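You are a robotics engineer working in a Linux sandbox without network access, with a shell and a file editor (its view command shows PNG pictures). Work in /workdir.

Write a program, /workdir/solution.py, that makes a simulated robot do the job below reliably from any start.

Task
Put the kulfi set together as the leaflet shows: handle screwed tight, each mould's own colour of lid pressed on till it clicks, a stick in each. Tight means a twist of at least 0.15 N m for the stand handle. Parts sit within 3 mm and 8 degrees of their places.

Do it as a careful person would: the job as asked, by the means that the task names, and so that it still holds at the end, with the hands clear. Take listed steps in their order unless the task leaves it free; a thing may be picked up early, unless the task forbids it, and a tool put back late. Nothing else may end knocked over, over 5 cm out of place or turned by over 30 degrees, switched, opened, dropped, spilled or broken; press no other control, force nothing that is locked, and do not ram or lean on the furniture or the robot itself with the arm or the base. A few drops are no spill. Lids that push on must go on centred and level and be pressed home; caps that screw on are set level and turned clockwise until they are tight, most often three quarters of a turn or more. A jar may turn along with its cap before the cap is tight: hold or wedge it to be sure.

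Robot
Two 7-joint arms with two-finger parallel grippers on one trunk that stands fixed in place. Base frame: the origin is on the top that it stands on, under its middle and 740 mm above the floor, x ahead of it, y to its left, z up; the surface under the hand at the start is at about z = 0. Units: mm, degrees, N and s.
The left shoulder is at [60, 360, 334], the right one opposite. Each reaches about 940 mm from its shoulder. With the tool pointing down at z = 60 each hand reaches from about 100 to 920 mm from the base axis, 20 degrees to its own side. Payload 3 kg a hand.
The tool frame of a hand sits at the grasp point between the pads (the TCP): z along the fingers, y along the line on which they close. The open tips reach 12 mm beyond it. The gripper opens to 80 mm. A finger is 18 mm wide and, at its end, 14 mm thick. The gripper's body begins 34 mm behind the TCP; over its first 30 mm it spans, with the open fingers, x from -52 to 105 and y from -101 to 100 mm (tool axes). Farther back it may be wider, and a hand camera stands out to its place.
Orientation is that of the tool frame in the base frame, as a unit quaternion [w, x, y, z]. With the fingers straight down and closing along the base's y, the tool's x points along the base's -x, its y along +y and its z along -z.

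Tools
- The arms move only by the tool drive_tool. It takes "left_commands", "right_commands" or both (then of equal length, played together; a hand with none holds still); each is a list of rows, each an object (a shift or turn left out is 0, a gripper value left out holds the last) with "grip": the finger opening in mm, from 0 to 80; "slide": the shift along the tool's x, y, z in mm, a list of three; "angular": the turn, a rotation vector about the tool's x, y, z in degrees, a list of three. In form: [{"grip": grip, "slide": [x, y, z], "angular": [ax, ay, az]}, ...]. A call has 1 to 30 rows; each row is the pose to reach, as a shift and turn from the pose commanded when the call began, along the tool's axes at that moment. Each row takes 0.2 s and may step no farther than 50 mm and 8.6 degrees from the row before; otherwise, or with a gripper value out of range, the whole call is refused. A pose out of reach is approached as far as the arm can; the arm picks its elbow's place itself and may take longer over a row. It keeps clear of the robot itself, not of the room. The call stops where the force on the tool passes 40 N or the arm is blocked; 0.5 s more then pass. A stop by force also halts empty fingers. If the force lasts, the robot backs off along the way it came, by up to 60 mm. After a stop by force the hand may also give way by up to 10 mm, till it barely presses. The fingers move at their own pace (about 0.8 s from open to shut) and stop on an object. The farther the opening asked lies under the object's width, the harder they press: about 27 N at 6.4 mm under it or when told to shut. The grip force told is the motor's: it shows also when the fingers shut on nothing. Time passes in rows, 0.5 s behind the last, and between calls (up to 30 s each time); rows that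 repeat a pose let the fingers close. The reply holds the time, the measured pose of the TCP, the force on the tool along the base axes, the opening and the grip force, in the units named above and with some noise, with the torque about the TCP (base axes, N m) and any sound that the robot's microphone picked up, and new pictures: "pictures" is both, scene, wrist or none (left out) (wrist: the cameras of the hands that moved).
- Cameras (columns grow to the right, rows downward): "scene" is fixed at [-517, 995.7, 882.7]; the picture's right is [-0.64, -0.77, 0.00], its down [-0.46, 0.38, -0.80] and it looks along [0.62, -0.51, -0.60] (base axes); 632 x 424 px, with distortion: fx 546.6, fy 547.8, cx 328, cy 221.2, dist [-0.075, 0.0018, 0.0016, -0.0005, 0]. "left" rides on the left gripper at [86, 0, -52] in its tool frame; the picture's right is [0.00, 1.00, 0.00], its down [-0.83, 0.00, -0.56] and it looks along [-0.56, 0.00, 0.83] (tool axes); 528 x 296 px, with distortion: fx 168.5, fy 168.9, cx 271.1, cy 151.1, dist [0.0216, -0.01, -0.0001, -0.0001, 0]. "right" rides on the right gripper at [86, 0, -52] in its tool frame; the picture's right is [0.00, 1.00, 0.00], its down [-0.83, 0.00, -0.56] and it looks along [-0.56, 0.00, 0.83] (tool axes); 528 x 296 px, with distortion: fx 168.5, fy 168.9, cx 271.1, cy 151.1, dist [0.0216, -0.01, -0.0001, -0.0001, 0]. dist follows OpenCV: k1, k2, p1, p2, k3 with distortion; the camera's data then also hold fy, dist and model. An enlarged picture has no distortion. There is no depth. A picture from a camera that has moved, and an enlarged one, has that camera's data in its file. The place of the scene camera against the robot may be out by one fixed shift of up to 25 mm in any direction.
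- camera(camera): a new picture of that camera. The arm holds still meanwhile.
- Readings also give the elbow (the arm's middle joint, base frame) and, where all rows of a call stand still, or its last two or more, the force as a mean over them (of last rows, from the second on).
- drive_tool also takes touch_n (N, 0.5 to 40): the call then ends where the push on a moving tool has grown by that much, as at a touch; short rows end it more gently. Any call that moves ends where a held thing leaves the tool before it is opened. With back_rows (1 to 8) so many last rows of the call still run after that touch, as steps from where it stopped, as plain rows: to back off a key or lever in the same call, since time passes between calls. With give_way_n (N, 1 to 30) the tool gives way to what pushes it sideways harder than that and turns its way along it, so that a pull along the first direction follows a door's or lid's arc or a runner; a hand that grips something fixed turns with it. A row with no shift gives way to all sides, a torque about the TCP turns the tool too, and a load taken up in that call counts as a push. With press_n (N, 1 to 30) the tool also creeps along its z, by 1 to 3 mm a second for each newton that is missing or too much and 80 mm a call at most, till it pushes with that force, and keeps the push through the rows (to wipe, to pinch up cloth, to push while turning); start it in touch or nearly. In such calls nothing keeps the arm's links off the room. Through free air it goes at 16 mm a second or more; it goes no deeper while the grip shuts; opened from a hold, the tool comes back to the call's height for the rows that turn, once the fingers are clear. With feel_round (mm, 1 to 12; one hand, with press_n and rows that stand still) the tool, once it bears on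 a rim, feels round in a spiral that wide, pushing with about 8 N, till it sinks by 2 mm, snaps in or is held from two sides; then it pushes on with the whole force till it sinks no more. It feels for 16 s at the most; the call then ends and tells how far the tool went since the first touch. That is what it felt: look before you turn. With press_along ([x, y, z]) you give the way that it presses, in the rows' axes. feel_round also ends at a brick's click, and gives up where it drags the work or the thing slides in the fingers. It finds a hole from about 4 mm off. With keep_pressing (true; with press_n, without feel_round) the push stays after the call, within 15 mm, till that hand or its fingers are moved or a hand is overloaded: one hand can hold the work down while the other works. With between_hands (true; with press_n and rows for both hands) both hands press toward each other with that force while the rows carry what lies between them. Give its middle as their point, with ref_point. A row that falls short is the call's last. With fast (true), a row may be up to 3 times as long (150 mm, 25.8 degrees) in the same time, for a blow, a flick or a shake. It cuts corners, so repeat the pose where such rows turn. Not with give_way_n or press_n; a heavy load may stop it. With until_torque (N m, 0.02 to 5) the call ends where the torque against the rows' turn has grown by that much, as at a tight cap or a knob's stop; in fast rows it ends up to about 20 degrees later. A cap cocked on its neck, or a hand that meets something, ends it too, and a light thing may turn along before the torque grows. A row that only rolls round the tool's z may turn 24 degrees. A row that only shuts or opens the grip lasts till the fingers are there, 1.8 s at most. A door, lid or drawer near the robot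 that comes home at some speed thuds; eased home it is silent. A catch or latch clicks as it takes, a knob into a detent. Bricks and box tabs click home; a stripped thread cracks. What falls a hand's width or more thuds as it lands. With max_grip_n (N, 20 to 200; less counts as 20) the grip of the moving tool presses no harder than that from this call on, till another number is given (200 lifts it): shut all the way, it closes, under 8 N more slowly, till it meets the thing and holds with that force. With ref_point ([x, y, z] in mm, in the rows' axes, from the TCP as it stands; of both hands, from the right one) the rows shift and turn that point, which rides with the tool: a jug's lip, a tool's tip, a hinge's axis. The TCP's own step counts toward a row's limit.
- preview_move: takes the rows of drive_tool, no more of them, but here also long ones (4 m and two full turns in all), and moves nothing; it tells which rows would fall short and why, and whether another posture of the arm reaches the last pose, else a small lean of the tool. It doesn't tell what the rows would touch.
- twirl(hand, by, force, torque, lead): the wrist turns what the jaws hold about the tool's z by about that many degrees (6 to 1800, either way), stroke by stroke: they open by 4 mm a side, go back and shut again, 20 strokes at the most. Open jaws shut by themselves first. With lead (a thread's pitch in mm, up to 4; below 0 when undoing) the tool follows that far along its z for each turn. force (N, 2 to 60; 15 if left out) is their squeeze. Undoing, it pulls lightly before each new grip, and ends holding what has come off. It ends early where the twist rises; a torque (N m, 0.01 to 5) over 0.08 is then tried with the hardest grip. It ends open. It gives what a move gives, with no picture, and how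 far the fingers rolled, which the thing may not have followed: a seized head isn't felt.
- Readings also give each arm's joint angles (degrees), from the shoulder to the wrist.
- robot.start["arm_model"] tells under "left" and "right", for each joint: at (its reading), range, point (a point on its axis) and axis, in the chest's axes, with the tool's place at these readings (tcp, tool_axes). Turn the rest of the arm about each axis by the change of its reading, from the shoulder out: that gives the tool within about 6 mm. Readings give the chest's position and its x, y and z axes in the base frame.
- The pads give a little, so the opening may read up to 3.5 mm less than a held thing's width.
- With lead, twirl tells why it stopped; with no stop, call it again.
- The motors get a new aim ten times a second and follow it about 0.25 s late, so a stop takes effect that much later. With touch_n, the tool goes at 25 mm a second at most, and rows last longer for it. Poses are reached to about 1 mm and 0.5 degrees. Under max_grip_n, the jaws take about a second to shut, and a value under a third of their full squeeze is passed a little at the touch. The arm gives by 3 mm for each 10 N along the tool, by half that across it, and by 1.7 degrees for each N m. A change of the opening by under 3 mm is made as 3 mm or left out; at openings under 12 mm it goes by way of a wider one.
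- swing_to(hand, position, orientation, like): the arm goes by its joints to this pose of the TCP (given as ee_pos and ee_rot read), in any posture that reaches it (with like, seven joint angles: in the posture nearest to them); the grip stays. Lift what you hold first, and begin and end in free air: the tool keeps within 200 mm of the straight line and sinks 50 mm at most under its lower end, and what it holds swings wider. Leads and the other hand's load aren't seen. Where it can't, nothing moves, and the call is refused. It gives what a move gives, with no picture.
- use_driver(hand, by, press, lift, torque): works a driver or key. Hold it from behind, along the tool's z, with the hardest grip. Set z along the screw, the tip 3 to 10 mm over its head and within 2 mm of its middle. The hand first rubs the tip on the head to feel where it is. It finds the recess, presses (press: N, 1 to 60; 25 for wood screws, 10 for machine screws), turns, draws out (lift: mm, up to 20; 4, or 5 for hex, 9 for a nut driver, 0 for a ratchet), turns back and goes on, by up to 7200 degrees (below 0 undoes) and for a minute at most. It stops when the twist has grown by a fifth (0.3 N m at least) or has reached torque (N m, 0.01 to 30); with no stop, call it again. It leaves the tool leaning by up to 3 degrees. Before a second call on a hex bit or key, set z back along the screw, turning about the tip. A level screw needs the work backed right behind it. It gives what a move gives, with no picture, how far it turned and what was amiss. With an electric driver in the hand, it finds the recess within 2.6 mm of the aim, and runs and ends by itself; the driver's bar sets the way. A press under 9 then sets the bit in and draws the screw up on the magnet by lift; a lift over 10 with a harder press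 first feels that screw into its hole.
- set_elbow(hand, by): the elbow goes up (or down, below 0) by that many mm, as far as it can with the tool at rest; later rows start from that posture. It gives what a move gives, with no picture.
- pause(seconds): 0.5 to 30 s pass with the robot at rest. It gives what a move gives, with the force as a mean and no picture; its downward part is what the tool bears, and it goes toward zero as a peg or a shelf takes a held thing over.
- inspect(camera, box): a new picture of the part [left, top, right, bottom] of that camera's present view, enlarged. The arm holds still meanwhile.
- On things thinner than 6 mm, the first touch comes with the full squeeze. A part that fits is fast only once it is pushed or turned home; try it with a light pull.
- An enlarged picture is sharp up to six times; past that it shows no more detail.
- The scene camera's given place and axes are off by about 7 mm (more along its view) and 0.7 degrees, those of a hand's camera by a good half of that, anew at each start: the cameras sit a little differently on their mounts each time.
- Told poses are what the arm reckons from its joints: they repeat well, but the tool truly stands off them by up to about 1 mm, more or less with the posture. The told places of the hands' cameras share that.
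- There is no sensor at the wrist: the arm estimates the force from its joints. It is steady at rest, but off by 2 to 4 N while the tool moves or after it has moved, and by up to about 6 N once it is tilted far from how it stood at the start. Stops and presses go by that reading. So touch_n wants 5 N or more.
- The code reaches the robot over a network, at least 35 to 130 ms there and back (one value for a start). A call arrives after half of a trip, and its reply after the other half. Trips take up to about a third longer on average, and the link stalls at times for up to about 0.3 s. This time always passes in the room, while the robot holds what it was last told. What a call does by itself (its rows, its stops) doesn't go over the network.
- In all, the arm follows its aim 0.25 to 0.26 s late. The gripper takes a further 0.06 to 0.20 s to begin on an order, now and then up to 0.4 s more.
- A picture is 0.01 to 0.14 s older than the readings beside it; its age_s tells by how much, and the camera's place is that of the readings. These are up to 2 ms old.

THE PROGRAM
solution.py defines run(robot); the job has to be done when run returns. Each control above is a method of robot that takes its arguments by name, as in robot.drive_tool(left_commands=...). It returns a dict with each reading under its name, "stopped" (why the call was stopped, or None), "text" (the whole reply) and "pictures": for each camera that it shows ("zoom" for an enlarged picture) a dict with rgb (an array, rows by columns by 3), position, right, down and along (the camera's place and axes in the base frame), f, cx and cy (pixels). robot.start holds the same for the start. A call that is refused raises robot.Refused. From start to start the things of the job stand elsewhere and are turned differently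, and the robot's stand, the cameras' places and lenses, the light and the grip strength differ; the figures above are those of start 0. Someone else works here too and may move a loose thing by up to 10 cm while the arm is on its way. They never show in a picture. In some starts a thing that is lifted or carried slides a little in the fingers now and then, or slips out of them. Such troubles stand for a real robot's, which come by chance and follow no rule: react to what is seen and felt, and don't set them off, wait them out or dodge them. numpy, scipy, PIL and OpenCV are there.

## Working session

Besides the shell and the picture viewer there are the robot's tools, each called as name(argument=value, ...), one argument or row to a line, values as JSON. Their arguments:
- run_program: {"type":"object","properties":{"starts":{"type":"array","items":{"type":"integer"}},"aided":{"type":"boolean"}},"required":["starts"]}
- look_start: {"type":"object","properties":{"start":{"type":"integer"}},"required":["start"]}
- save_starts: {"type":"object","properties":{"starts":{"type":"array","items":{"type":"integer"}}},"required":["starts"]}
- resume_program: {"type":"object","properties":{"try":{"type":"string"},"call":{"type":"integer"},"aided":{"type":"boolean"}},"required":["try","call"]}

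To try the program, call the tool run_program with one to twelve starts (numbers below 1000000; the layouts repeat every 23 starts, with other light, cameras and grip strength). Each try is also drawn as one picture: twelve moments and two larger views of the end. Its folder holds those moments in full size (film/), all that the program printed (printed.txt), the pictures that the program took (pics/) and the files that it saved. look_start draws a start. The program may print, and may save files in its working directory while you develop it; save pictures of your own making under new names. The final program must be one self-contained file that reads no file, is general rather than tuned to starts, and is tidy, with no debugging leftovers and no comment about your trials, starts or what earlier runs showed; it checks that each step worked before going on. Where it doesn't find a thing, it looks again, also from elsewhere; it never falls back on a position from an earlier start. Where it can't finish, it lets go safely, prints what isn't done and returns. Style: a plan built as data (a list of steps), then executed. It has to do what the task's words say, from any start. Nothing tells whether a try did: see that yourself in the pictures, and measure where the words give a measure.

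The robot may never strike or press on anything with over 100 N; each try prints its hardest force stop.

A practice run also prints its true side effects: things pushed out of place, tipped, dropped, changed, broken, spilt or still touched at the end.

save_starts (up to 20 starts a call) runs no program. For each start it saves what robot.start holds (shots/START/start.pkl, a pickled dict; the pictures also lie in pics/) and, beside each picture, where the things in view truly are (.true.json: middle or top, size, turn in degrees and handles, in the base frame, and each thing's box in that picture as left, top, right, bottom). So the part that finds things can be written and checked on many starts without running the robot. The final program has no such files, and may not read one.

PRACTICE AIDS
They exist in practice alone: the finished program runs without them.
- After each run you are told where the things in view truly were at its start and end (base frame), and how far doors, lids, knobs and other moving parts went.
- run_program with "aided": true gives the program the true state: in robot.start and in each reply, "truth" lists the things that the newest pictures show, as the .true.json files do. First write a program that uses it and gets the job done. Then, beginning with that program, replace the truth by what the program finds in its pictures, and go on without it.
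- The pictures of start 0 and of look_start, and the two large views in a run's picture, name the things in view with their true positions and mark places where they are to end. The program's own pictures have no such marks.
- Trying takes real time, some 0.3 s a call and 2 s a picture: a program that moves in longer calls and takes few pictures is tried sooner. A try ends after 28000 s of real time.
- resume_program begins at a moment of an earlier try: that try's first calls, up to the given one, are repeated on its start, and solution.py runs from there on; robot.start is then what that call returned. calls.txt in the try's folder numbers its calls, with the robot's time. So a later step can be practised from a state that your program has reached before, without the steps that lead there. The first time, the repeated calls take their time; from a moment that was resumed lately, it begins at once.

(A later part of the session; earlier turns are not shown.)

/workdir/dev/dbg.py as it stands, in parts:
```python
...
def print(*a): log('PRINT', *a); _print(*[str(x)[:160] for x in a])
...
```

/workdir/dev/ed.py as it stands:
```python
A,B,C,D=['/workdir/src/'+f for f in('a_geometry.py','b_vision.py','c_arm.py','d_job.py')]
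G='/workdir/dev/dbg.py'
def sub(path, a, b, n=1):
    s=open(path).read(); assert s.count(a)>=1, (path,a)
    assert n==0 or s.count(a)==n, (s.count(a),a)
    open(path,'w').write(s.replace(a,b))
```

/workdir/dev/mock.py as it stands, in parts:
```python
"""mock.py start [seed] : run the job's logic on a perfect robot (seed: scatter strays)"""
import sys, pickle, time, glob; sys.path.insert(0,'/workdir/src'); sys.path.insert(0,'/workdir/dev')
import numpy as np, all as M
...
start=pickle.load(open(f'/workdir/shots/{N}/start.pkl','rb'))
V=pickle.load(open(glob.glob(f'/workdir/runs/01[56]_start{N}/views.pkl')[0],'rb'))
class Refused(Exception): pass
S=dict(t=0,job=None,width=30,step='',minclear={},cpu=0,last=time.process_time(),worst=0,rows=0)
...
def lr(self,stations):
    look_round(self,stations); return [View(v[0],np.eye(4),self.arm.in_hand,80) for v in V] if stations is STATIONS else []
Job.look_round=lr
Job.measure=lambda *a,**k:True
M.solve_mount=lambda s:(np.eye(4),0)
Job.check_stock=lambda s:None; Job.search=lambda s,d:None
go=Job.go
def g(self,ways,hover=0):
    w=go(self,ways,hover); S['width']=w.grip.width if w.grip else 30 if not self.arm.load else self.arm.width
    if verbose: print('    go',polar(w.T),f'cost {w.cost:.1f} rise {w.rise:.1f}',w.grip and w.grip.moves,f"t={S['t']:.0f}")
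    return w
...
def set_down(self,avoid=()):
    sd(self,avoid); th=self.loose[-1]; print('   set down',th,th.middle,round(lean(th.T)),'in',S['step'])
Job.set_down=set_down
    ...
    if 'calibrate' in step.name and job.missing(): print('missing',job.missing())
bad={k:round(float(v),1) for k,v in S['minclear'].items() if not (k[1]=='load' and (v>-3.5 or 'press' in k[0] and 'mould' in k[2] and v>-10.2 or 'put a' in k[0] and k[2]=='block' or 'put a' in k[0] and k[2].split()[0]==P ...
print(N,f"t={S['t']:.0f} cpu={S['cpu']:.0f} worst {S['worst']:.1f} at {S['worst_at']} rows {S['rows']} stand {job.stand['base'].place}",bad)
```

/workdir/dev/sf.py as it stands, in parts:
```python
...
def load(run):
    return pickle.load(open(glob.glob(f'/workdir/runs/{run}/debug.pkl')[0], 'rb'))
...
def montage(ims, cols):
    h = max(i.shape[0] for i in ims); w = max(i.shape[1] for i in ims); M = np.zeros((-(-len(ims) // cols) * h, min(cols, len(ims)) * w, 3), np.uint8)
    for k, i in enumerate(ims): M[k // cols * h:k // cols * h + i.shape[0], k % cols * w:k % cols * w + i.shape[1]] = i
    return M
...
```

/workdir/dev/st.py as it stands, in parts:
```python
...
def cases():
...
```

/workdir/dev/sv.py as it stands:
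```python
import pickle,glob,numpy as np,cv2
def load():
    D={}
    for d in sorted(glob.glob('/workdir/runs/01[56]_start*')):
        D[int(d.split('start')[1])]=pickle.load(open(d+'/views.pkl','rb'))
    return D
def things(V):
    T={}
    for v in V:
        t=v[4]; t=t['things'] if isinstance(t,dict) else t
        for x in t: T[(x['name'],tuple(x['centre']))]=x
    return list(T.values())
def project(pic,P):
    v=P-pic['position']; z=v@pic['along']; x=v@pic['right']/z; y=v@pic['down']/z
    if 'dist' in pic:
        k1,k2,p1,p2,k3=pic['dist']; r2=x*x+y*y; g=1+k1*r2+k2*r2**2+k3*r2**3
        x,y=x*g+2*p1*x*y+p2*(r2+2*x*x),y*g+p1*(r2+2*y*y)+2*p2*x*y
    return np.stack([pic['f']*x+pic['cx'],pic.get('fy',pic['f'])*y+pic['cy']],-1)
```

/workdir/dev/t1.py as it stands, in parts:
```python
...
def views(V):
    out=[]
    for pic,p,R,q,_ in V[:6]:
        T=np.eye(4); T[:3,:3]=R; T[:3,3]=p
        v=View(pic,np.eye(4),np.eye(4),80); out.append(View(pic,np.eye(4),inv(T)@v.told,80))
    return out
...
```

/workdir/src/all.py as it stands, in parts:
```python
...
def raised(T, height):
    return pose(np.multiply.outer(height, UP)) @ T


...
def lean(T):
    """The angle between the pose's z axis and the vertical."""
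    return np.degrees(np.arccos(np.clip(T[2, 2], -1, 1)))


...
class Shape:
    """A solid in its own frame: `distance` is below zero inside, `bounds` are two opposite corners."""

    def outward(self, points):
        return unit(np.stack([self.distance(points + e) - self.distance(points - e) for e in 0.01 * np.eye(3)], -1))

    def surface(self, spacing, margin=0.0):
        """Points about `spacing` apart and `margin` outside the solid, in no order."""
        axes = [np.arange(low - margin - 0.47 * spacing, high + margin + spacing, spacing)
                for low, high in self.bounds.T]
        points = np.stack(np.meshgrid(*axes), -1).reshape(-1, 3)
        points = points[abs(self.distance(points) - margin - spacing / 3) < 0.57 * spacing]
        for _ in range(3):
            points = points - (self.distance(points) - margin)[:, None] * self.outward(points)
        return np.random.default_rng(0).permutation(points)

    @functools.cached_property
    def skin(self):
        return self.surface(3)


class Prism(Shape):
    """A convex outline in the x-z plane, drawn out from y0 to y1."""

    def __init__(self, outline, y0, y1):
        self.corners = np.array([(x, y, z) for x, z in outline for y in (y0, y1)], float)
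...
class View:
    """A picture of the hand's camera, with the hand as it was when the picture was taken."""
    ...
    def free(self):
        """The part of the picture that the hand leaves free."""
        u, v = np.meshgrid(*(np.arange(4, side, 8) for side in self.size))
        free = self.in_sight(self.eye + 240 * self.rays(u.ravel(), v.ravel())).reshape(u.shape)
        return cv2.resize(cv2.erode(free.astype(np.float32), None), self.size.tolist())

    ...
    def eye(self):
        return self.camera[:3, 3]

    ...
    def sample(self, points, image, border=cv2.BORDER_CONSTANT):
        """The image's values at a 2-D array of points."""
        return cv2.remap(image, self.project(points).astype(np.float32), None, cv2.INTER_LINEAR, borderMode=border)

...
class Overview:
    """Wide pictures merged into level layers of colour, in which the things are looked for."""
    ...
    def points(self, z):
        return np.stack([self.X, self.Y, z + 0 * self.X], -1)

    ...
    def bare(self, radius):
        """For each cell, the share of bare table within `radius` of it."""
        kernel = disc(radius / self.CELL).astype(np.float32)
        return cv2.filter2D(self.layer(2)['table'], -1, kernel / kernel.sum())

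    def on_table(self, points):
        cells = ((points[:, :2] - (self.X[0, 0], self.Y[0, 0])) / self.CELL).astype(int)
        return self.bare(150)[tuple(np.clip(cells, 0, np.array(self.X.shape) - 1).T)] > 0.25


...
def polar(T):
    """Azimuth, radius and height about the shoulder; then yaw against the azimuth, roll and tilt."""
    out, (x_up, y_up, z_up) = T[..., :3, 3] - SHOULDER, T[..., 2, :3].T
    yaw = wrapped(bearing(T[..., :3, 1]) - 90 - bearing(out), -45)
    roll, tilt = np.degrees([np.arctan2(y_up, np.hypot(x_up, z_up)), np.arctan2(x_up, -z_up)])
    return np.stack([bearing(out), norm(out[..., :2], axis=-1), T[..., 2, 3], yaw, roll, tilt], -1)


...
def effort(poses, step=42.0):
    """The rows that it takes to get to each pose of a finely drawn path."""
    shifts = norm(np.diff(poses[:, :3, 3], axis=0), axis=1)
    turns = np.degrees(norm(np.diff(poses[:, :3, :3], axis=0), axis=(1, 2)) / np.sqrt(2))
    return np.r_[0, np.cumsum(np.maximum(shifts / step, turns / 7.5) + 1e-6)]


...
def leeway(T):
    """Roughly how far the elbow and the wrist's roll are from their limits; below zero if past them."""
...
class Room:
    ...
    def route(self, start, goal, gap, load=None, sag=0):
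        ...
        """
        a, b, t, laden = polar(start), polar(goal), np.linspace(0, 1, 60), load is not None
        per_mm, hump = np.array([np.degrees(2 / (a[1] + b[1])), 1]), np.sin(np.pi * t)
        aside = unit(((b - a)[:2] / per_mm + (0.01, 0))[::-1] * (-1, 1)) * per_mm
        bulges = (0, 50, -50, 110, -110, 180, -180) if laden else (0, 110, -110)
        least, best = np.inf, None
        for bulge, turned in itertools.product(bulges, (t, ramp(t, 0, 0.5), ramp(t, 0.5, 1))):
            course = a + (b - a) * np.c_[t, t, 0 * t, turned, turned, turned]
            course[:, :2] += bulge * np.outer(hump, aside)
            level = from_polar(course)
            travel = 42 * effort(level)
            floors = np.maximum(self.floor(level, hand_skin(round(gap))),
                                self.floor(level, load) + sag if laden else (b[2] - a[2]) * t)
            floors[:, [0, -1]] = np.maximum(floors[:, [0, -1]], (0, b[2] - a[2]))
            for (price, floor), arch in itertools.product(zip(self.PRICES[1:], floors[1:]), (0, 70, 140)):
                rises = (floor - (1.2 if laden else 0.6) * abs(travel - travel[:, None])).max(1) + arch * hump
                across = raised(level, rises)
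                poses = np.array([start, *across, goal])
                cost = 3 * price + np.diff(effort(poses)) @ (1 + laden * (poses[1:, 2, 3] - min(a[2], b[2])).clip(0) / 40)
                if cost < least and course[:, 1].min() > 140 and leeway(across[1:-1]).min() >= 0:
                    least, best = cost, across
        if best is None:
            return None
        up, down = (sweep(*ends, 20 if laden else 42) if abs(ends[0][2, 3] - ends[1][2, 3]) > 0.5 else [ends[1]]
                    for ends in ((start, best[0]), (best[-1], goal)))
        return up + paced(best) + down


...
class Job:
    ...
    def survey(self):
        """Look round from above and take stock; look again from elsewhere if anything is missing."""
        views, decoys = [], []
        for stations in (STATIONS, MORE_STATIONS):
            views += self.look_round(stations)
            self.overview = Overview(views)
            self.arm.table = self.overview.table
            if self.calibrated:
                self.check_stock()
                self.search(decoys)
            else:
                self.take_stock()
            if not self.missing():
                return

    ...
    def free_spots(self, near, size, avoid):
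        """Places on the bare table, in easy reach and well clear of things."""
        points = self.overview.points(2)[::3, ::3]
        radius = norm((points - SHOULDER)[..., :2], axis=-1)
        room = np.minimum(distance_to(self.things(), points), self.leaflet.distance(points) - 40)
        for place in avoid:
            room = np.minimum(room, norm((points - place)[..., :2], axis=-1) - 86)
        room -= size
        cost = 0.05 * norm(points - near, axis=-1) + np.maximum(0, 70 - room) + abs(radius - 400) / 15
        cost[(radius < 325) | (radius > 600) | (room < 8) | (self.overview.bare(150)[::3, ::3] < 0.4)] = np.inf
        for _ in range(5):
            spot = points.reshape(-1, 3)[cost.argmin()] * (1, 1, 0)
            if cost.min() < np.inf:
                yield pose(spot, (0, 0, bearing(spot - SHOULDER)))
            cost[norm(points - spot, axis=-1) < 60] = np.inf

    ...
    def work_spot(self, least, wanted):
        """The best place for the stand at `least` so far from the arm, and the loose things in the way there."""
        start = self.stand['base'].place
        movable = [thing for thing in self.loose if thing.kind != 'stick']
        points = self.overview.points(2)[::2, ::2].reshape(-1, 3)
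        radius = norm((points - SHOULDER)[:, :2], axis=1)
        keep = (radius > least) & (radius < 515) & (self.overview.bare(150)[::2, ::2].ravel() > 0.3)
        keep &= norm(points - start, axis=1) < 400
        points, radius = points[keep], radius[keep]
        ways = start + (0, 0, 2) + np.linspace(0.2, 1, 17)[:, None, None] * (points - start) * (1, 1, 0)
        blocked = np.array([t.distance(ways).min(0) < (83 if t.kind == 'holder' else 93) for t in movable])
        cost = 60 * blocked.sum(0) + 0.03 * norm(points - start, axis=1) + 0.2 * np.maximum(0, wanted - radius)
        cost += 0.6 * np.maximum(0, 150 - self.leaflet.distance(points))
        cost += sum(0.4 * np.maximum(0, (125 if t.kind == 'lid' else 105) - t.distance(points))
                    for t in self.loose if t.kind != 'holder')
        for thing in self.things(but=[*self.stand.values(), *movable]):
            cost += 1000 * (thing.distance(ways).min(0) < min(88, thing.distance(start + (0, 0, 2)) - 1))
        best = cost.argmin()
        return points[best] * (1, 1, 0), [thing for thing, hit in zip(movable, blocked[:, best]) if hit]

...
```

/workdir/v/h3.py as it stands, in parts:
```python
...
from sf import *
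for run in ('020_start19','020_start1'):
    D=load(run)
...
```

```bash
cd /workdir; for d in runs/023*; do echo $d $(grep -E "mount|take_stock|PRINT" $d/log.txt | cut -c1-75 | sed -E 's/^[0-9]+ +//; s/ l-.*//; s/take_stock//; s/PRINT The.*//' | tr '\n' ' ') $(grep fit $d/log.txt | grep -o 'q=[0-9.]*' | sort | head -1); done
python3 - <<'EOF'
import sys; sys.path.insert(0,'/workdir/dev')
from ed import *
p='/workdir/dev/mock.py'
sub(p,"V=pickle.load(open(glob.glob(f'/workdir/runs/01[56]_start{N}/views.pkl')[0],'rb'))\n",
"""new=glob.glob(f'/workdir/runs/02[023]_start{N}/debug.pkl')
if new: St=pickle.load(open(new[0],'rb'))['stocks'][1]; V=St['views']; MOUNT=St['mount']
else: V=pickle.load(open(glob.glob(f'/workdir/runs/01[56]_start{N}/views.pkl')[0],'rb')); MOUNT=np.eye(4)
""")
sub(p,"View(v[0],np.eye(4),self.arm.in_hand,80)","View(v[0],MOUNT,self.arm.in_hand,80)")
sub(p,"(np.eye(4),0)","(MOUNT,0)")
sub(p,"and not (k[1]=='hand' and k[2] in('handle',) and 'screw' in k[0])","and not (k[1]=='hand' and k[2] in('handle',) and 'handle' in k[0])")
sub(p,"print('   set down',th,th.middle,round(lean(th.T)),'in',S['step'])","print('   set down',th,th.middle,round(lean(th.T)),end='' if not seed and not verbose else '\\n')")
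EOF
cat > dev/mockall <<'EOF'
#!/bin/bash
# mockall seed starts...
cd /workdir; s=$1; shift; printf '%s\n' "$@" | OMP_NUM_THREADS=1 xargs -P 2 -I{} sh -c "python3 dev/mock.py {} $s > /tmp/mock_{}.txt 2>&1"; for n in "$@"; do tail -${TAIL:-12} /tmp/mock_$n.txt | cut -c1-500; done
EOF
chmod +x dev/mockall; dev/mockall 0 12 13 15 16 17 18 19 20 21 22 0 4 6 9 14
```

```text
runs/023_start0 0 missing {} mount [-1.6 -0.7 -0.8] [-0.02, -0.01, 0.4] misfit 0.21 1 missing {} q=0.97
runs/023_start12 0 missing {} mount [ 3.4 -0.4 2.7] [-0.21, 0.76, -0.25] misfit 0.33 1 missing {} q=0.98
runs/023_start13 0 missing {} mount [-1.1 1.6 -0.1] [-0.19, -0.16, 0.26] misfit 0.29 1 missing {} q=0.96
runs/023_start15 0 missing {} mount [-0.6 0.6 -0. ] [-0.14, -0.06, 0.44] misfit 0.29 1 missing {} q=0.97
runs/023_start16 0 missing {} mount [-0.7 0.2 -1. ] [0.23, 0.31, -0.45] misfit 0.18 1 missing {} q=0.97
runs/023_start17 0 missing {} mount [ 2.2 2.5 -1.7] [0.01, 0.06, -0.07] misfit 0.25 1 missing {} q=0.97
runs/023_start18 0 missing {} mount [-2.4 -0.9 -2.3] [-0.62, -0.11, 0.45] misfit 0.22 1 missing {} q=0.97
runs/023_start20 0 missing {} mount [-6.9 1.8 -1.8] [0.23, 0.18, -0.32] misfit 0.23 1 missing {} q=0.97
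runs/023_start21 0 missing {} mount [ 0.7 3.2 -1.4] [0.19, 0.03, 0.07] misfit 0.25 1 missing {} q=0.96
runs/023_start22 0 missing {} mount [-2.3 -1.1 -2.9] [0.15, -0.07, -0.46] misfit 0.25 1 missing {} q=0.97
runs/023_start4 0 missing {} mount [-0.7 -4.6 9.9] [0.01, 0.33, -0.66] misfit 0.26 1 missing {} q=0.91
runs/023_start6 0 missing {} mount [-0.2 -2.4 -3.8] [0.04, -0.16, 0.27] misfit 0.28 1 missing {} q=0.97
   set down handle [ 60. 756.  44.] 0   set down pink lid [294.  36.  10.] 0   set down green lid [420. 189.  10.] 0   set down yellow lid [366. 108.  10.] 012 t=993 cpu=30 worst 4.1 at calibrate the camera rows 3063 stand [426. 414.   0.] {}
   set down handle [411. 549.  44.] 0   set down pink mould [447. 306.  42.] 0   set down green mould [267. 702.  43.] 0   set down pink lid [357. -36.  10.] 013 t=950 cpu=30 worst 4.2 at calibrate the camera rows 2917 stand [378. 138.   0.] {}
   set down handle [375. 603.  44.] 0   set down pink mould [420. 531.  42.] 015 t=911 cpu=29 worst 4.3 at calibrate the camera rows 2822 stand [378. 138.   0.] {}
   set down handle [114. 756.  44.] 0   set down pink lid [384.  99.  10.] 016 t=945 cpu=29 worst 4.2 at calibrate the camera rows 2932 stand [426. 456.   0.] {}
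   set down handle [312. 666.  44.] 0   set down green lid [357. -63.  10.] 017 t=907 cpu=28 worst 4.2 at calibrate the camera rows 2797 stand [360. 114.   0.] {}
   set down handle [ 33. 756.  44.] 0   set down pink lid [357.  72.  10.] 018 t=954 cpu=30 worst 4.1 at calibrate the camera rows 2967 stand [426. 462.   0.] {}
   set down handle [447. 288.  44.] 0   set down yellow mould [267. 702.  42.] 019 t=909 cpu=29 worst 3.9 at calibrate the camera rows 2811 stand [366. 126.   0.] {}
   set down handle [240. 720.  44.] 0   set down pink mould [231. 720.  42.] 020 t=948 cpu=30 worst 3.9 at slide the base clear of the arm rows 2945 stand [408. 492.   0.] {}
   set down handle [267. 702.  44.] 0   set down green lid [411.  90.  10.] 021 t=916 cpu=29 worst 3.9 at calibrate the camera rows 2838 stand [420. 264.   0.] {}
   set down handle [213. 729.  44.] 0   set down pink mould [303. 675.  42.] 022 t=927 cpu=29 worst 4.2 at calibrate the camera rows 2848 stand [414. 210.   0.] {}
   set down handle [213. 729.  44.] 0TROUBLE put a stick in lid 6 there is no way there
0 t=875 cpu=28 worst 4.2 at calibrate the camera rows 2682 stand [426. 408.   0.] {}
   set down handle [ 60. 756.  44.] 0   set down pink mould [285. 684.  42.] 0   set down pink lid [447. 261.  10.] 04 t=971 cpu=28 worst 4.3 at calibrate the camera rows 3020 stand [426. 480.   0.] {}
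   set down handle [213. 729.  44.] 0   set down pink lid [213.  72.  10.] 06 t=942 cpu=28 worst 4.1 at calibrate the camera rows 2917 stand [408. 192.   0.] {}
TROUBLE start the handle on its stud there is no way there
   set down pink mould [294. 684.  43.] 0   set down yellow mould [249. 711.  42.] 09 t=737 cpu=27 worst 4.0 at calibrate the camera rows 2227 stand [408. 228.   0.] {}
TROUBLE start the handle on its stud there is no way there
TROUBLE stand a green mould in seat 5 there is no way there
14 t=569 cpu=25 worst 4.2 at calibrate the camera rows 1695 stand [384. 144.   0.] {}
```

```bash
cd /workdir && python3 - <<'EOF'
import sys; sys.path.insert(0,'/workdir/dev')
from ed import *
p='/workdir/dev/mock.py'
sub(p,"    w=go(self,ways,hover); S['width']","""    if verbose and isinstance(ways,list): L=ways
    else: L=[]
    try: w=go(self,ways,hover)
    except Trouble:
        print('   at',polar(self.arm.aim),'load',self.arm.load,len(L),'ways')
        for x in L[:6]: print('    ',x.thing and x.thing.middle,polar(x.T),f'{x.cost:.0f} lee {leeway(x.T):.0f} {leeway(raised(x.T,hover)):.0f}')
        raise
    S['width']""")
EOF
for n in 0 9 14; do python3 dev/mock.py $n 0 v | grep -B10 -A1 TROUBLE | cut -c1-200; done
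```

```text
    go [-74. 167. 108.  -7.   0.  45.] cost 193.0 rise 0.0 0 t=847
    go [ 16. 352. 115.  74.  -0.  45.] cost 6.3 rise 17.6 None t=868
put a stick in lid 6
   at [ 16. 352. 193.  74.  -0.  45.] load None 51 ways
     [115. 232.  66.] [-67. 139. 108. -14.   0.  54.] 195 lee 37 36
     [115. 232.  66.] [-67. 139. 108.  -2.   0.  54.] 195 lee 39 38
     [115. 232.  66.] [-67. 139. 108. -26.   0.  54.] 196 lee 31 30
     [115. 232.  66.] [-67. 139. 108.  10.   0.  54.] 196 lee 38 37
     [115. 232.  66.] [-67. 139. 108.  22.   0.  54.] 196 lee 33 32
     [115. 232.  66.] [-67. 139. 108.  34.   0.  54.] 196 lee 25 24
TROUBLE put a stick in lid 6 there is no way there
take the hand clear
    go [-29. 220.  64.  -1.   0.  36.] cost -5.9 rise 0.0 0 t=114
    go [-21. 368. 159.  -0.   0.  -0.] cost 0.1 rise 0.0 None t=133
start the handle on its stud
   at [-21. 368. 159.  -0.   0.  -0.] load None 9 ways
     [ 78. 489.  44.] [ 82. 130.  82. -10.   0.  54.] 232 lee 34 27
     [ 78. 489.  44.] [ 82. 130.  82.   2.   0.  54.] 232 lee 35 28
     [ 78. 489.  44.] [ 82. 130.  82.  14.   0.  54.] 233 lee 33 26
     [ 78. 489.  44.] [ 82. 130.  82.  26.   0.  54.] 234 lee 27 20
     [ 78. 489.  44.] [ 82. 130.  82. -22.   0.  54.] 236 lee 29 22
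     [ 78. 489.  44.] [ 82. 130.  82.  38.   0.  63.] 236 lee 51 39
TROUBLE start the handle on its stud there is no way there
screw the handle tight
    go [-48. 289.  64.  18.   0.  18.] cost -7.3 rise 0.0 0 t=93
    go [-34. 384. 161.   0.   0.  -0.] cost 0.1 rise 0.0 None t=111
start the handle on its stud
   at [-34. 384. 161.   0.   0.  -0.] load None 6 ways
     [183. 342.  44.] [ -8. 124.  82.  -4.   0.  54.] 228 lee 29 22
     [183. 342.  44.] [ -8. 124.  82. -16.   0.  54.] 229 lee 26 19
     [183. 342.  44.] [ -8. 124.  82.  -4.   0.  63.] 232 lee 62 51
     [183. 342.  44.] [ -8. 124.  82. -16.   0.  63.] 237 lee 59 48
     [183. 342.  44.] [ -8. 124.  82. -28.   0.  54.] 237 lee 21 13
     [183. 342.  44.] [ -8. 124.  82.   8.   0.  54.] 238 lee 28 21
TROUBLE start the handle on its stud there is no way there
screw the handle tight
--
    go [  5. 226.  84.  -5.   0.  27.] cost 187.5 rise 0.0 0 t=205
    go [-39. 344.  91. -39.   0.  27.] cost 4.1 rise 0.0 None t=220
stand a green mould in seat 5
   at [-39. 344. 151. -39.   0.  27.] load None 15 ways
     [165. 441.  42.] [ 38. 133.  84. -14.   0.  54.] 226 lee 35 28
     [165. 441.  42.] [ 38. 133.  84.  -2.   0.  54.] 226 lee 37 30
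     [165. 441.  42.] [ 38. 133.  84.  10.   0.  54.] 226 lee 36 29
     [165. 441.  42.] [ 38. 133.  84. -14.   0.  63.] 226 lee 67 57
     [165. 441.  42.] [ 38. 133.  84.  -2.   0.  63.] 227 lee 70 60
     [165. 441.  42.] [ 38. 133.  84.  10.   0.  63.] 227 lee 68 58
TROUBLE stand a green mould in seat 5 there is no way there
stand a yellow mould in seat 6
```

```bash
cd /workdir && cat > /tmp/e.py <<'EOF'
import sys; sys.path.insert(0,'/workdir/dev')
from ed import *
sub(C, """            course[:, :2] += bulge * np.outer(hump, aside)
""", """            course[:, :2] += bulge * np.outer(hump, aside)
            if course[:, 1].min() < min(141, a[1], b[1]) - 1:
                continue
""")
sub(C, """                cost = 3 * price + np.diff(effort(poses)) @ (1 + laden * (poses[1:, 2, 3] - min(a[2], b[2])).clip(0) / 40)
                if cost < least and course[:, 1].min() > 140 and leeway(across[1:-1]).min() >= 0:
""", """                heights = np.maximum(0, poses[1:, 2, 3] - min(a[2], b[2]))
                cost = 3 * price + np.diff(effort(poses)) @ (1 + laden * heights / 40)
                if cost < least and leeway(across[1:-1]).min() >= 0:
""")
EOF
python3 /tmp/e.py; dev/build; dev/mockall 0 0 9 14 10; cat > v/k9.py <<'EOF'
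import sys; sys.path.insert(0,'/workdir/dev')
from st import *
ims=[]; seen=set()
for name,R,views,truth in cases():
    if name in seen or name not in ('old7','old8','old9','old10','old14','old0','020_start1','020_start19','022_start2','022_start11','023_start12','023_start13','023_start20','023_start18','023_start4','023_start6'): continue
    seen.add(name)
    O=Overview(views)
    P=O.points(2); tot=sum(np.dstack([v.sample(P,v.image*v.free[...,None]),v.sample(P,v.free)]) for v in views)
    im=(tot[...,2::-1]/(tot[...,3:]+1e-3)).clip(0,255).astype(np.uint8).copy()
    m=(O.bare(90)>0.8); im[m&(cv2.erode(m.astype(np.uint8),None,iterations=2)==0)]=(0,0,255)
    h=cv2.convexHull(np.argwhere(m)[:,::-1].astype(np.int32)); cv2.polylines(im,[h],True,(255,255,0),2)
    im=cv2.resize(im[::-1,::-1],None,fx=.8,fy=.8); cv2.putText(im,name,(5,20),0,.6,(255,255,255)); ims.append(im)
cv2.imwrite('v/a.png',montage(ims,4))
EOF
python3 v/k9.py
```

```text
1597 src/all.py
   set down handle [213. 729.  44.] 00 t=909 cpu=28 worst 4.2 at calibrate the camera rows 2810 stand [426. 408.   0.] {}
   set down handle [114. 756.  44.] 0   set down pink mould [294. 684.  43.] 0   set down yellow mould [249. 711.  42.] 09 t=958 cpu=31 worst 4.5 at calibrate the camera rows 2948 stand [408. 228.   0.] {}
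   set down handle [402. 567.  44.] 0   set down green mould [384. 594.  42.] 014 t=901 cpu=30 worst 4.3 at calibrate the camera rows 2768 stand [384. 144.   0.] {}
   set down pink lid [312.  54.  10.] 0   set down green lid [312.  54.  10.] 0   set down pink lid [312.  54.  10.] 0   set down green lid [312.  54.  10.] 010 t=1031 cpu=30 worst 4.1 at calibrate the camera rows 3264 stand [432. 258.   0.] {}
```

View /workdir/v/a.png

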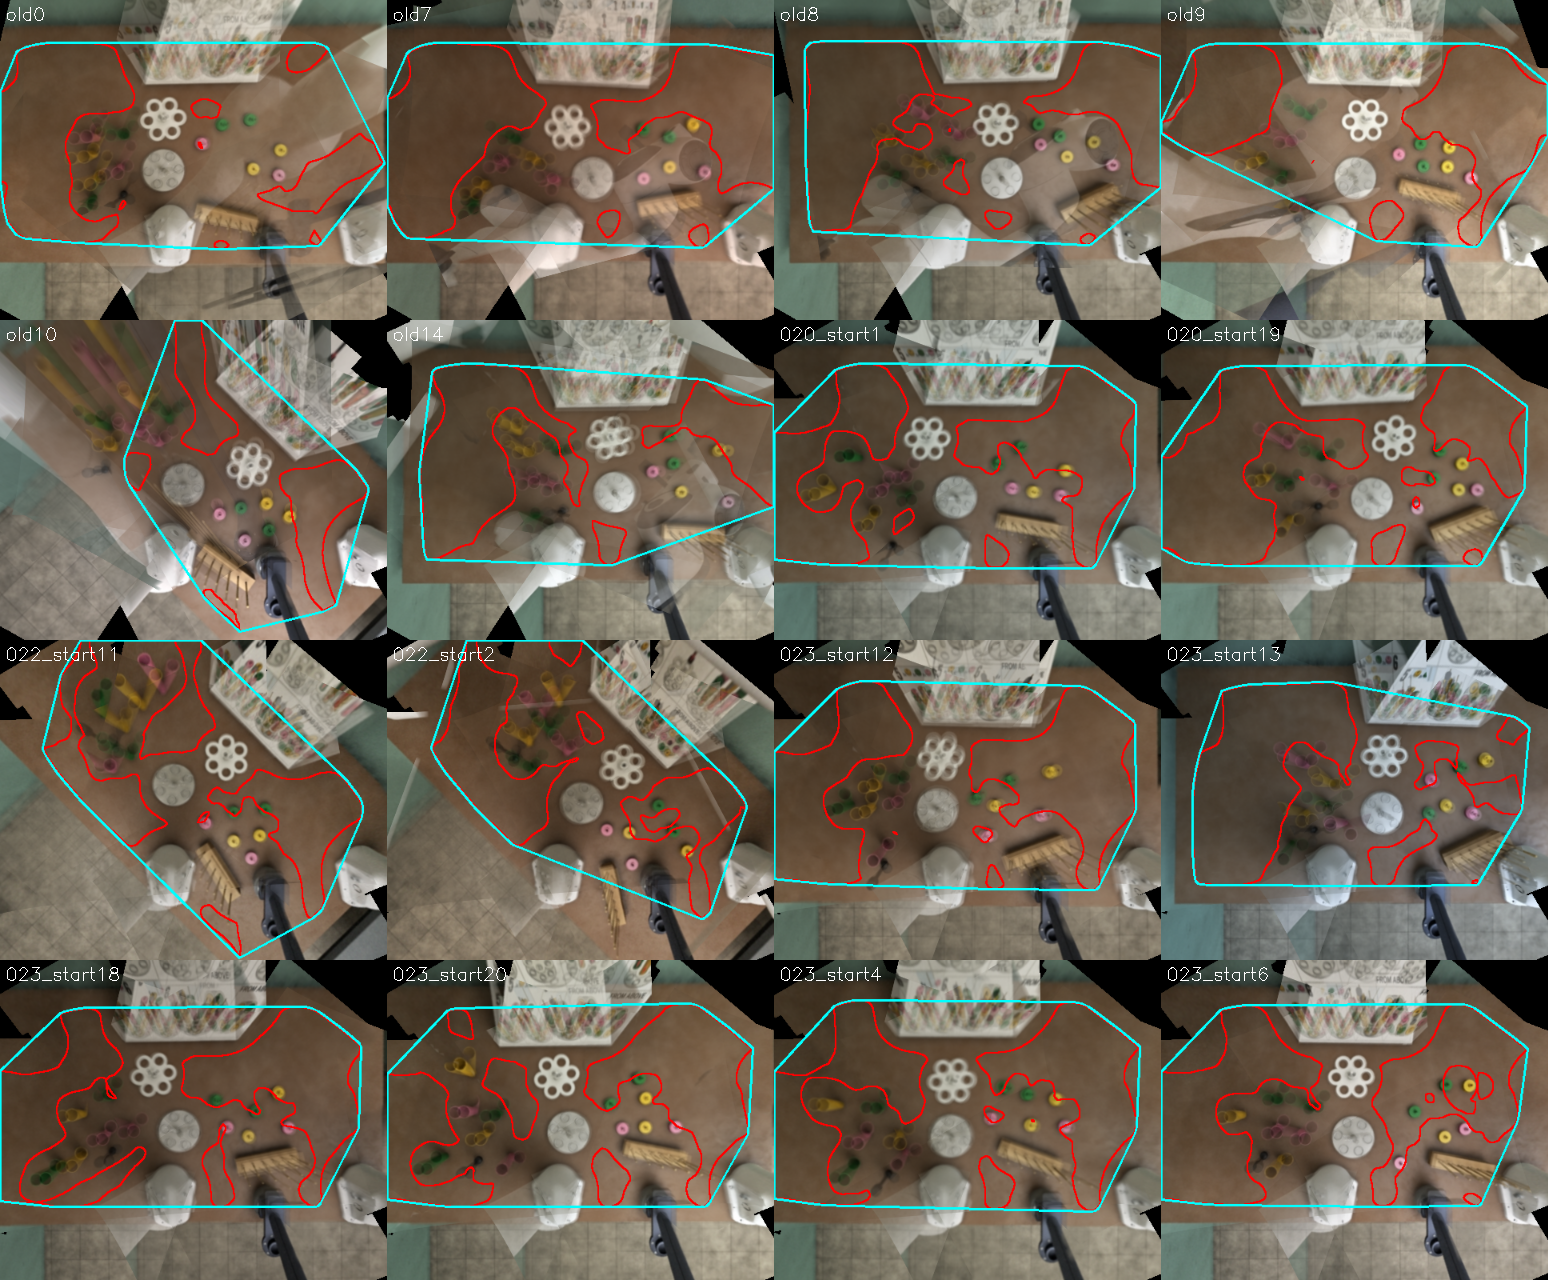

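```bash
cd /workdir && cat > /tmp/e.py <<'EOF'
import sys; sys.path.insert(0,'/workdir/dev')
from ed import *
sub(B, '''    def on_table(self, points):
''', '''    @functools.cached_property
    def inset(self):
        """For each cell, how far it lies inside the part of the table that is surely clear of its edge."""
        hull = cv2.convexHull(np.argwhere(self.bare(90) > 0.8)[:, ::-1].astype(np.int32))
        inside = cv2.fillConvexPoly(np.zeros(self.X.shape, np.uint8), hull, 1)
        return self.CELL * cv2.distanceTransform(inside, cv2.DIST_L2, 5)

    def on_table(self, points):
''')
sub(D, '''        room -= size
        cost = 0.05 * norm(points - near, axis=-1) + np.maximum(0, 70 - room) + abs(radius - 400) / 15
        cost[(radius < 325) | (radius > 600) | (room < 8) | (self.overview.bare(150)[::3, ::3] < 0.4)] = np.inf
''', '''        room = np.minimum(room, self.overview.inset[::3, ::3] - 30) - size
        cost = 0.05 * norm(points - near, axis=-1) + np.maximum(0, 70 - room) + abs(radius - 400) / 15
        cost[(radius < 325) | (radius > 600) | (room < 8)] = np.inf
''')
sub(D, "(self.overview.bare(150)[::2, ::2].ravel() > 0.3)", "(self.overview.inset[::2, ::2].ravel() > 60)")
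EOF
python3 /tmp/e.py; dev/build; dev/mockall 0 0 9; (dev/mockall 1 5 1 3 19 > /tmp/stray1.txt 2>&1 &)
```

```text
1604 src/all.py
   set down handle [213. 729.  44.] 00 t=909 cpu=28 worst 4.2 at calibrate the camera rows 2810 stand [426. 408.   0.] {}
   set down handle [402. 603.  44.] 0   set down pink mould [348. 639.  43.] 0   set down yellow mould [348. 639.  42.] 09 t=955 cpu=30 worst 4.6 at calibrate the camera rows 2942 stand [408. 228.   0.] {}
```

run_program(
  starts=[0,9,14,11],
  aided=true,
)

```text
start 0: the program ran to its end; ended at 1029 s after 632 calls; force stops 1, the hardest at 40 N; side effects: none; picture: runs/024_start0/film.png
truly, at the start (base frame, mm): kulfi stand base middle [261.0, 387.0, 37.0], turned -85.0 degrees; mould holder middle [452.0, 387.0, 11.0], turned -84.0 degrees; kulfi mould middle [273.0, 545.0, 43.0], turned -53.0 degrees; kulfi mould middle [390.0, 527.0, 43.0], turned -71.0 degrees; bamboo stick middle [106.0, 197.0, 67.0], turned -103.0 degrees; kulfi mould middle [240.0, 625.0, 43.0], turned -78.0 degrees; bamboo stick middle [98.0, 164.0, 67.0], turned -103.0 degrees; kulfi mould middle [382.0, 637.0, 43.0], turned -92.0 degrees; bamboo stick middle [90.0, 131.0, 67.0], turned -103.0 degrees; kulfi mould middle [157.0, 648.0, 43.0], turned -58.0 degrees; bamboo stick middle [82.0, 98.0, 67.0], turned -103.0 degrees; kulfi mould middle [321.0, 645.0, 43.0], turned -121.0 degrees; bamboo stick middle [75.0, 65.0, 67.0], turned -103.0 degrees; stand handle middle [171.0, 535.0, 44.0], turned -50.0 degrees; mould lid middle [359.0, 243.0, 10.0], turned -52.0 degrees; mould lid middle [429.0, 169.0, 10.0], turned -102.0 degrees
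truly, at the end (base frame, mm): kulfi stand base middle [428.0, 413.0, 37.0], turned -81.0 degrees; mould holder middle [429.0, 413.0, 55.0], turned -81.0 degrees; kulfi mould middle [436.0, 359.0, 49.0], turned -111.0 degrees; bamboo stick middle [384.0, 378.0, 73.0], turned -14.0 degrees; kulfi mould middle [376.0, 434.0, 49.0], turned -117.0 degrees; bamboo stick middle [375.0, 434.0, 73.0], turned 92.0 degrees; kulfi mould middle [471.0, 449.0, 49.0], turned -39.0 degrees; bamboo stick middle [420.0, 468.0, 73.0], turned 56.0 degrees; kulfi mould middle [420.0, 468.0, 49.0], turned -137.0 degrees; bamboo stick middle [472.0, 449.0, 73.0], turned -12.0 degrees; kulfi mould middle [481.0, 393.0, 49.0], turned -66.0 degrees; bamboo stick middle [436.0, 359.0, 73.0], turned -59.0 degrees; kulfi mould middle [384.0, 378.0, 49.0], turned 121.0 degrees; bamboo stick middle [480.0, 393.0, 73.0], turned -88.0 degrees; stand handle middle [428.0, 413.0, 110.0], turned -56.0 degrees; mould lid middle [420.0, 468.0, 91.0], turned 82.0 degrees
put a stick in lid 6: the stand is not where it was
The kulfi set is put together.

start 9: the program ran to its end; ended at 1302 s after 812 calls; force stops 0; side effects: none; picture: runs/024_start9/film.png
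truly, at the start (base frame, mm): kulfi stand base middle [233.0, 271.0, 37.0], turned -59.0 degrees; mould holder middle [451.0, 235.0, 11.0], turned -86.0 degrees; bamboo stick middle [199.0, 82.0, 67.0], turned -104.0 degrees; kulfi mould middle [464.0, 446.0, 43.0], turned -98.0 degrees; bamboo stick middle [191.0, 49.0, 67.0], turned -104.0 degrees; bamboo stick middle [183.0, 16.0, 67.0], turned -104.0 degrees; kulfi mould middle [370.0, 507.0, 43.0], turned -80.0 degrees; bamboo stick middle [175.0, -17.0, 67.0], turned -104.0 degrees; kulfi mould middle [248.0, 538.0, 43.0], turned -99.0 degrees; bamboo stick middle [167.0, -50.0, 67.0], turned -104.0 degrees; kulfi mould middle [301.0, 624.0, 43.0], turned -86.0 degrees; bamboo stick middle [159.0, -83.0, 67.0], turned -104.0 degrees; mould lid middle [319.0, 108.0, 10.0], turned -118.0 degrees; mould lid middle [359.0, 27.0, 10.0], turned -103.0 degrees; mould lid middle [273.0, -73.0, 10.0], turned -109.0 degrees; mould lid middle [232.0, -161.0, 10.0], turned -64.0 degrees
truly, at the end (base frame, mm): kulfi stand base middle [412.0, 219.0, 37.0], turned -54.0 degrees; mould holder middle [413.0, 219.0, 55.0], turned -54.0 degrees; kulfi mould middle [435.0, 270.0, 49.0], turned 164.0 degrees; bamboo stick middle [436.0, 270.0, 73.0], turned 4.0 degrees; kulfi mould middle [444.0, 173.0, 49.0], turned -114.0 degrees; bamboo stick middle [468.0, 225.0, 73.0], turned -29.0 degrees; kulfi mould middle [356.0, 214.0, 49.0], turned 2.0 degrees; bamboo stick middle [389.0, 169.0, 73.0], turned -125.0 degrees; kulfi mould middle [389.0, 169.0, 49.0], turned -157.0 degrees; bamboo stick middle [445.0, 174.0, 73.0], turned -66.0 degrees; kulfi mould middle [379.0, 265.0, 49.0], turned 110.0 degrees; bamboo stick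 middle [380.0, 266.0, 73.0], turned -65.0 degrees; kulfi mould middle [467.0, 224.0, 49.0], turned -69.0 degrees; bamboo stick middle [356.0, 213.0, 73.0], turned -17.0 degrees; stand handle middle [412.0, 219.0, 110.0], turned 172.0 degrees; mould lid middle [435.0, 270.0, 91.0], turned -98.0 degrees
stand a yellow mould in seat 6: the arm stopped: stopped in row 4 (left hand): the held thing left the tool; the commanded pose is now the measured one
stand a yellow mould in seat 6: the arm stopped: stopped in row 22 (left hand): the held thing left the tool; the commanded pose is now the measured one
press a green lid on mould 5: the arm stopped: stopped in row 10 (left hand): the held thing left the tool; the commanded pose is now the measured one
The kulfi set is put together.

start 14: the program ran to its end; ended at 1086 s after 694 calls; force stops 0; side effects: none; picture: runs/024_start14/film.png
truly, at the start (base frame, mm): kulfi stand base middle [251.0, 143.0, 37.0], turned -80.0 degrees; mould holder middle [460.0, 160.0, 11.0], turned -78.0 degrees; kulfi mould middle [284.0, 378.0, 43.0], turned -117.0 degrees; bamboo stick middle [108.0, -53.0, 67.0], turned -93.0 degrees; kulfi mould middle [408.0, 347.0, 43.0], turned -53.0 degrees; bamboo stick middle [107.0, -87.0, 67.0], turned -93.0 degrees; kulfi mould middle [402.0, 467.0, 43.0], turned -99.0 degrees; bamboo stick middle [105.0, -121.0, 67.0], turned -93.0 degrees; kulfi mould middle [304.0, 453.0, 43.0], turned -63.0 degrees; bamboo stick middle [103.0, -155.0, 67.0], turned -93.0 degrees; kulfi mould middle [164.0, 436.0, 43.0], turned -126.0 degrees; bamboo stick middle [101.0, -189.0, 67.0], turned -93.0 degrees; kulfi mould middle [485.0, 506.0, 43.0], turned -68.0 degrees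; bamboo stick middle [99.0, -223.0, 67.0], turned -93.0 degrees; stand handle middle [181.0, 340.0, 44.0], turned -103.0 degrees; mould lid middle [329.0, -1.0, 10.0], turned -73.0 degrees
truly, at the end (base frame, mm): kulfi stand base middle [378.0, 135.0, 37.0], turned -79.0 degrees; mould holder middle [378.0, 135.0, 55.0], turned -79.0 degrees; kulfi mould middle [366.0, 190.0, 49.0], turned -78.0 degrees; bamboo stick middle [389.0, 80.0, 73.0], turned 170.0 degrees; kulfi mould middle [430.0, 118.0, 49.0], turned -15.0 degrees; bamboo stick middle [431.0, 117.0, 73.0], turned -29.0 degrees; kulfi mould middle [337.0, 99.0, 49.0], turned 172.0 degrees; bamboo stick middle [420.0, 173.0, 73.0], turned 29.0 degrees; kulfi mould middle [389.0, 80.0, 49.0], turned -117.0 degrees; bamboo stick middle [367.0, 190.0, 73.0], turned -66.0 degrees; kulfi mould middle [324.0, 153.0, 49.0], turned -139.0 degrees; bamboo stick middle [324.0, 153.0, 73.0], turned -30.0 degrees; kulfi mould middle [419.0, 173.0, 49.0], turned -171.0 degrees; bamboo stick middle [336.0, 99.0, 73.0], turned 9.0 degrees; stand handle middle [378.0, 135.0, 110.0], turned -53.0 degrees; mould lid middle [366.0, 190.0, 91.0], turned 46.0 degrees
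put a stick in lid 1: the stick does not stay put in the fingers
put a stick in lid 1: the fingers missed the stick
The kulfi set is put together.

start 11: the program ran to its end; ended at 822 s after 550 calls; force stops 0; side effects: none; picture: runs/024_start11/film.png
truly, at the start (base frame, mm): kulfi stand base middle [356.0, 348.0, 37.0], turned -126.0 degrees; mould holder middle [459.0, 152.0, 11.0], turned -120.0 degrees; kulfi mould middle [412.0, 576.0, 43.0], turned -144.0 degrees; bamboo stick middle [112.0, 219.0, 67.0], turned -147.0 degrees; kulfi mould middle [460.0, 508.0, 43.0], turned -120.0 degrees; bamboo stick middle [84.0, 201.0, 67.0], turned -147.0 degrees; kulfi mould middle [564.0, 529.0, 43.0], turned -129.0 degrees; bamboo stick middle [55.0, 182.0, 67.0], turned -147.0 degrees; kulfi mould middle [710.0, 392.0, 43.0], turned -138.0 degrees; bamboo stick middle [26.0, 164.0, 67.0], turned -147.0 degrees; kulfi mould middle [618.0, 616.0, 43.0], turned -107.0 degrees; bamboo stick middle [-2.0, 146.0, 67.0], turned -147.0 degrees; kulfi mould middle [649.0, 465.0, 43.0], turned -102.0 degrees; bamboo stick middle [-31.0, 127.0, 67.0], turned -147.0 degrees; stand handle middle [490.0, 568.0, 44.0], turned -154.0 degrees; mould lid middle [215.0, 226.0, 10.0], turned -148.0 degrees
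truly, at the end (base frame, mm): kulfi stand base middle [450.0, 336.0, 37.0], turned -126.0 degrees; mould holder middle [451.0, 336.0, 55.0], turned -66.0 degrees; kulfi mould middle [568.0, 446.0, 16.0], turned 130.0 degrees; bamboo stick middle [112.0, 219.0, 67.0], turned -147.0 degrees; kulfi mould middle [460.0, 508.0, 43.0], turned -120.0 degrees; bamboo stick middle [84.0, 201.0, 67.0], turned -147.0 degrees; kulfi mould middle [564.0, 529.0, 43.0], turned -129.0 degrees; bamboo stick middle [55.0, 182.0, 67.0], turned -147.0 degrees; kulfi mould middle [417.0, 291.0, 49.0], turned 155.0 degrees; bamboo stick middle [26.0, 164.0, 67.0], turned -147.0 degrees; kulfi mould middle [473.0, 286.0, 49.0], turned -136.0 degrees; bamboo stick middle [-2.0, 146.0, 67.0], turned -147.0 degrees; kulfi mould middle [506.0, 331.0, 49.0], turned -61.0 degrees; bamboo stick middle [-31.0, 127.0, 67.0], turned -147.0 degrees; stand handle middle [450.0, 336.0, 110.0], turned -146.0 degrees; mould lid middle [215.0, 226.0, 10.0], turned -148.0 degrees
stand a green mould in seat 2: the green mould does not go into its place
stand a pink mould in seat 4: the arm stopped: stopped in row 15 (left hand): the held thing left the tool; the commanded pose is now the measured one
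stand a pink mould in seat 4: no pink mould can be taken
stand a pink mould in seat 4: no pink mould can be taken
stand a pink mould in seat 4: no pink mould can be taken
stand a pink mould in seat 4: no pink mould can be taken
stand a pink mould in seat 4: no pink mould can be taken
stand a pink mould in seat 4: no pink mould can be taken
stand a pink mould in seat 4: no pink mould can be taken
Not done: stand a pink mould in seat 4; stand a green mould in seat 5; stand a yellow mould in seat 6; press a pink lid on mould 1; press a green lid on mould 2
```

```bash
cd /workdir; cat > dev/lg <<'EOF'
#!/bin/bash
# lg run from to [width] : log lines between two sim times
awk -v a=$2 -v b=$3 '$1>=a && $1<=b' /workdir/runs/$1/log.txt | sed -E 's/ q=\[[^]]*\]//; s/ +/ /g; s/\[ /[/g; s/ rise 0.0//; s/-0\. /0 /g; s/\. / /g; s/; the commanded pose is now the measured one//; s/\[\] //' | cut -c1-${4:-170}
EOF
chmod +x dev/lg; grep -n PRINT runs/024_*/log.txt | cut -c1-130 | head -12;  grep -n "STEP.*seat 2" runs/024_start11/log.txt
```

```text
runs/024_start0/log.txt:313:950 PRINT put a stick in lid 6: the stand is not where it was
runs/024_start0/log.txt:340:1029 PRINT The kulfi set is put together.
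runs/024_start11/log.txt:149:431 PRINT stand a green mould in seat 2: the green mould does not go into its place
runs/024_start11/log.txt:192:555 PRINT stand a pink mould in seat 4: the arm stopped: stopped in row 15 (left hand): the held thin
runs/024_start11/log.txt:211:611 PRINT stand a pink mould in seat 4: no pink mould can be taken
runs/024_start11/log.txt:222:643 PRINT stand a pink mould in seat 4: no pink mould can be taken
runs/024_start11/log.txt:233:678 PRINT stand a pink mould in seat 4: no pink mould can be taken
runs/024_start11/log.txt:244:712 PRINT stand a pink mould in seat 4: no pink mould can be taken
runs/024_start11/log.txt:255:748 PRINT stand a pink mould in seat 4: no pink mould can be taken
runs/024_start11/log.txt:266:782 PRINT stand a pink mould in seat 4: no pink mould can be taken
runs/024_start11/log.txt:277:817 PRINT stand a pink mould in seat 4: no pink mould can be taken
runs/024_start11/log.txt:279:822 PRINT Not done: stand a pink mould in seat 4; stand a green mould in seat 5; stand a yellow mould
111:348 STEP #204 stand a green mould in seat 2 cpu 24
164:474 STEP #306 stand a green mould in seat 2 cpu 33
```

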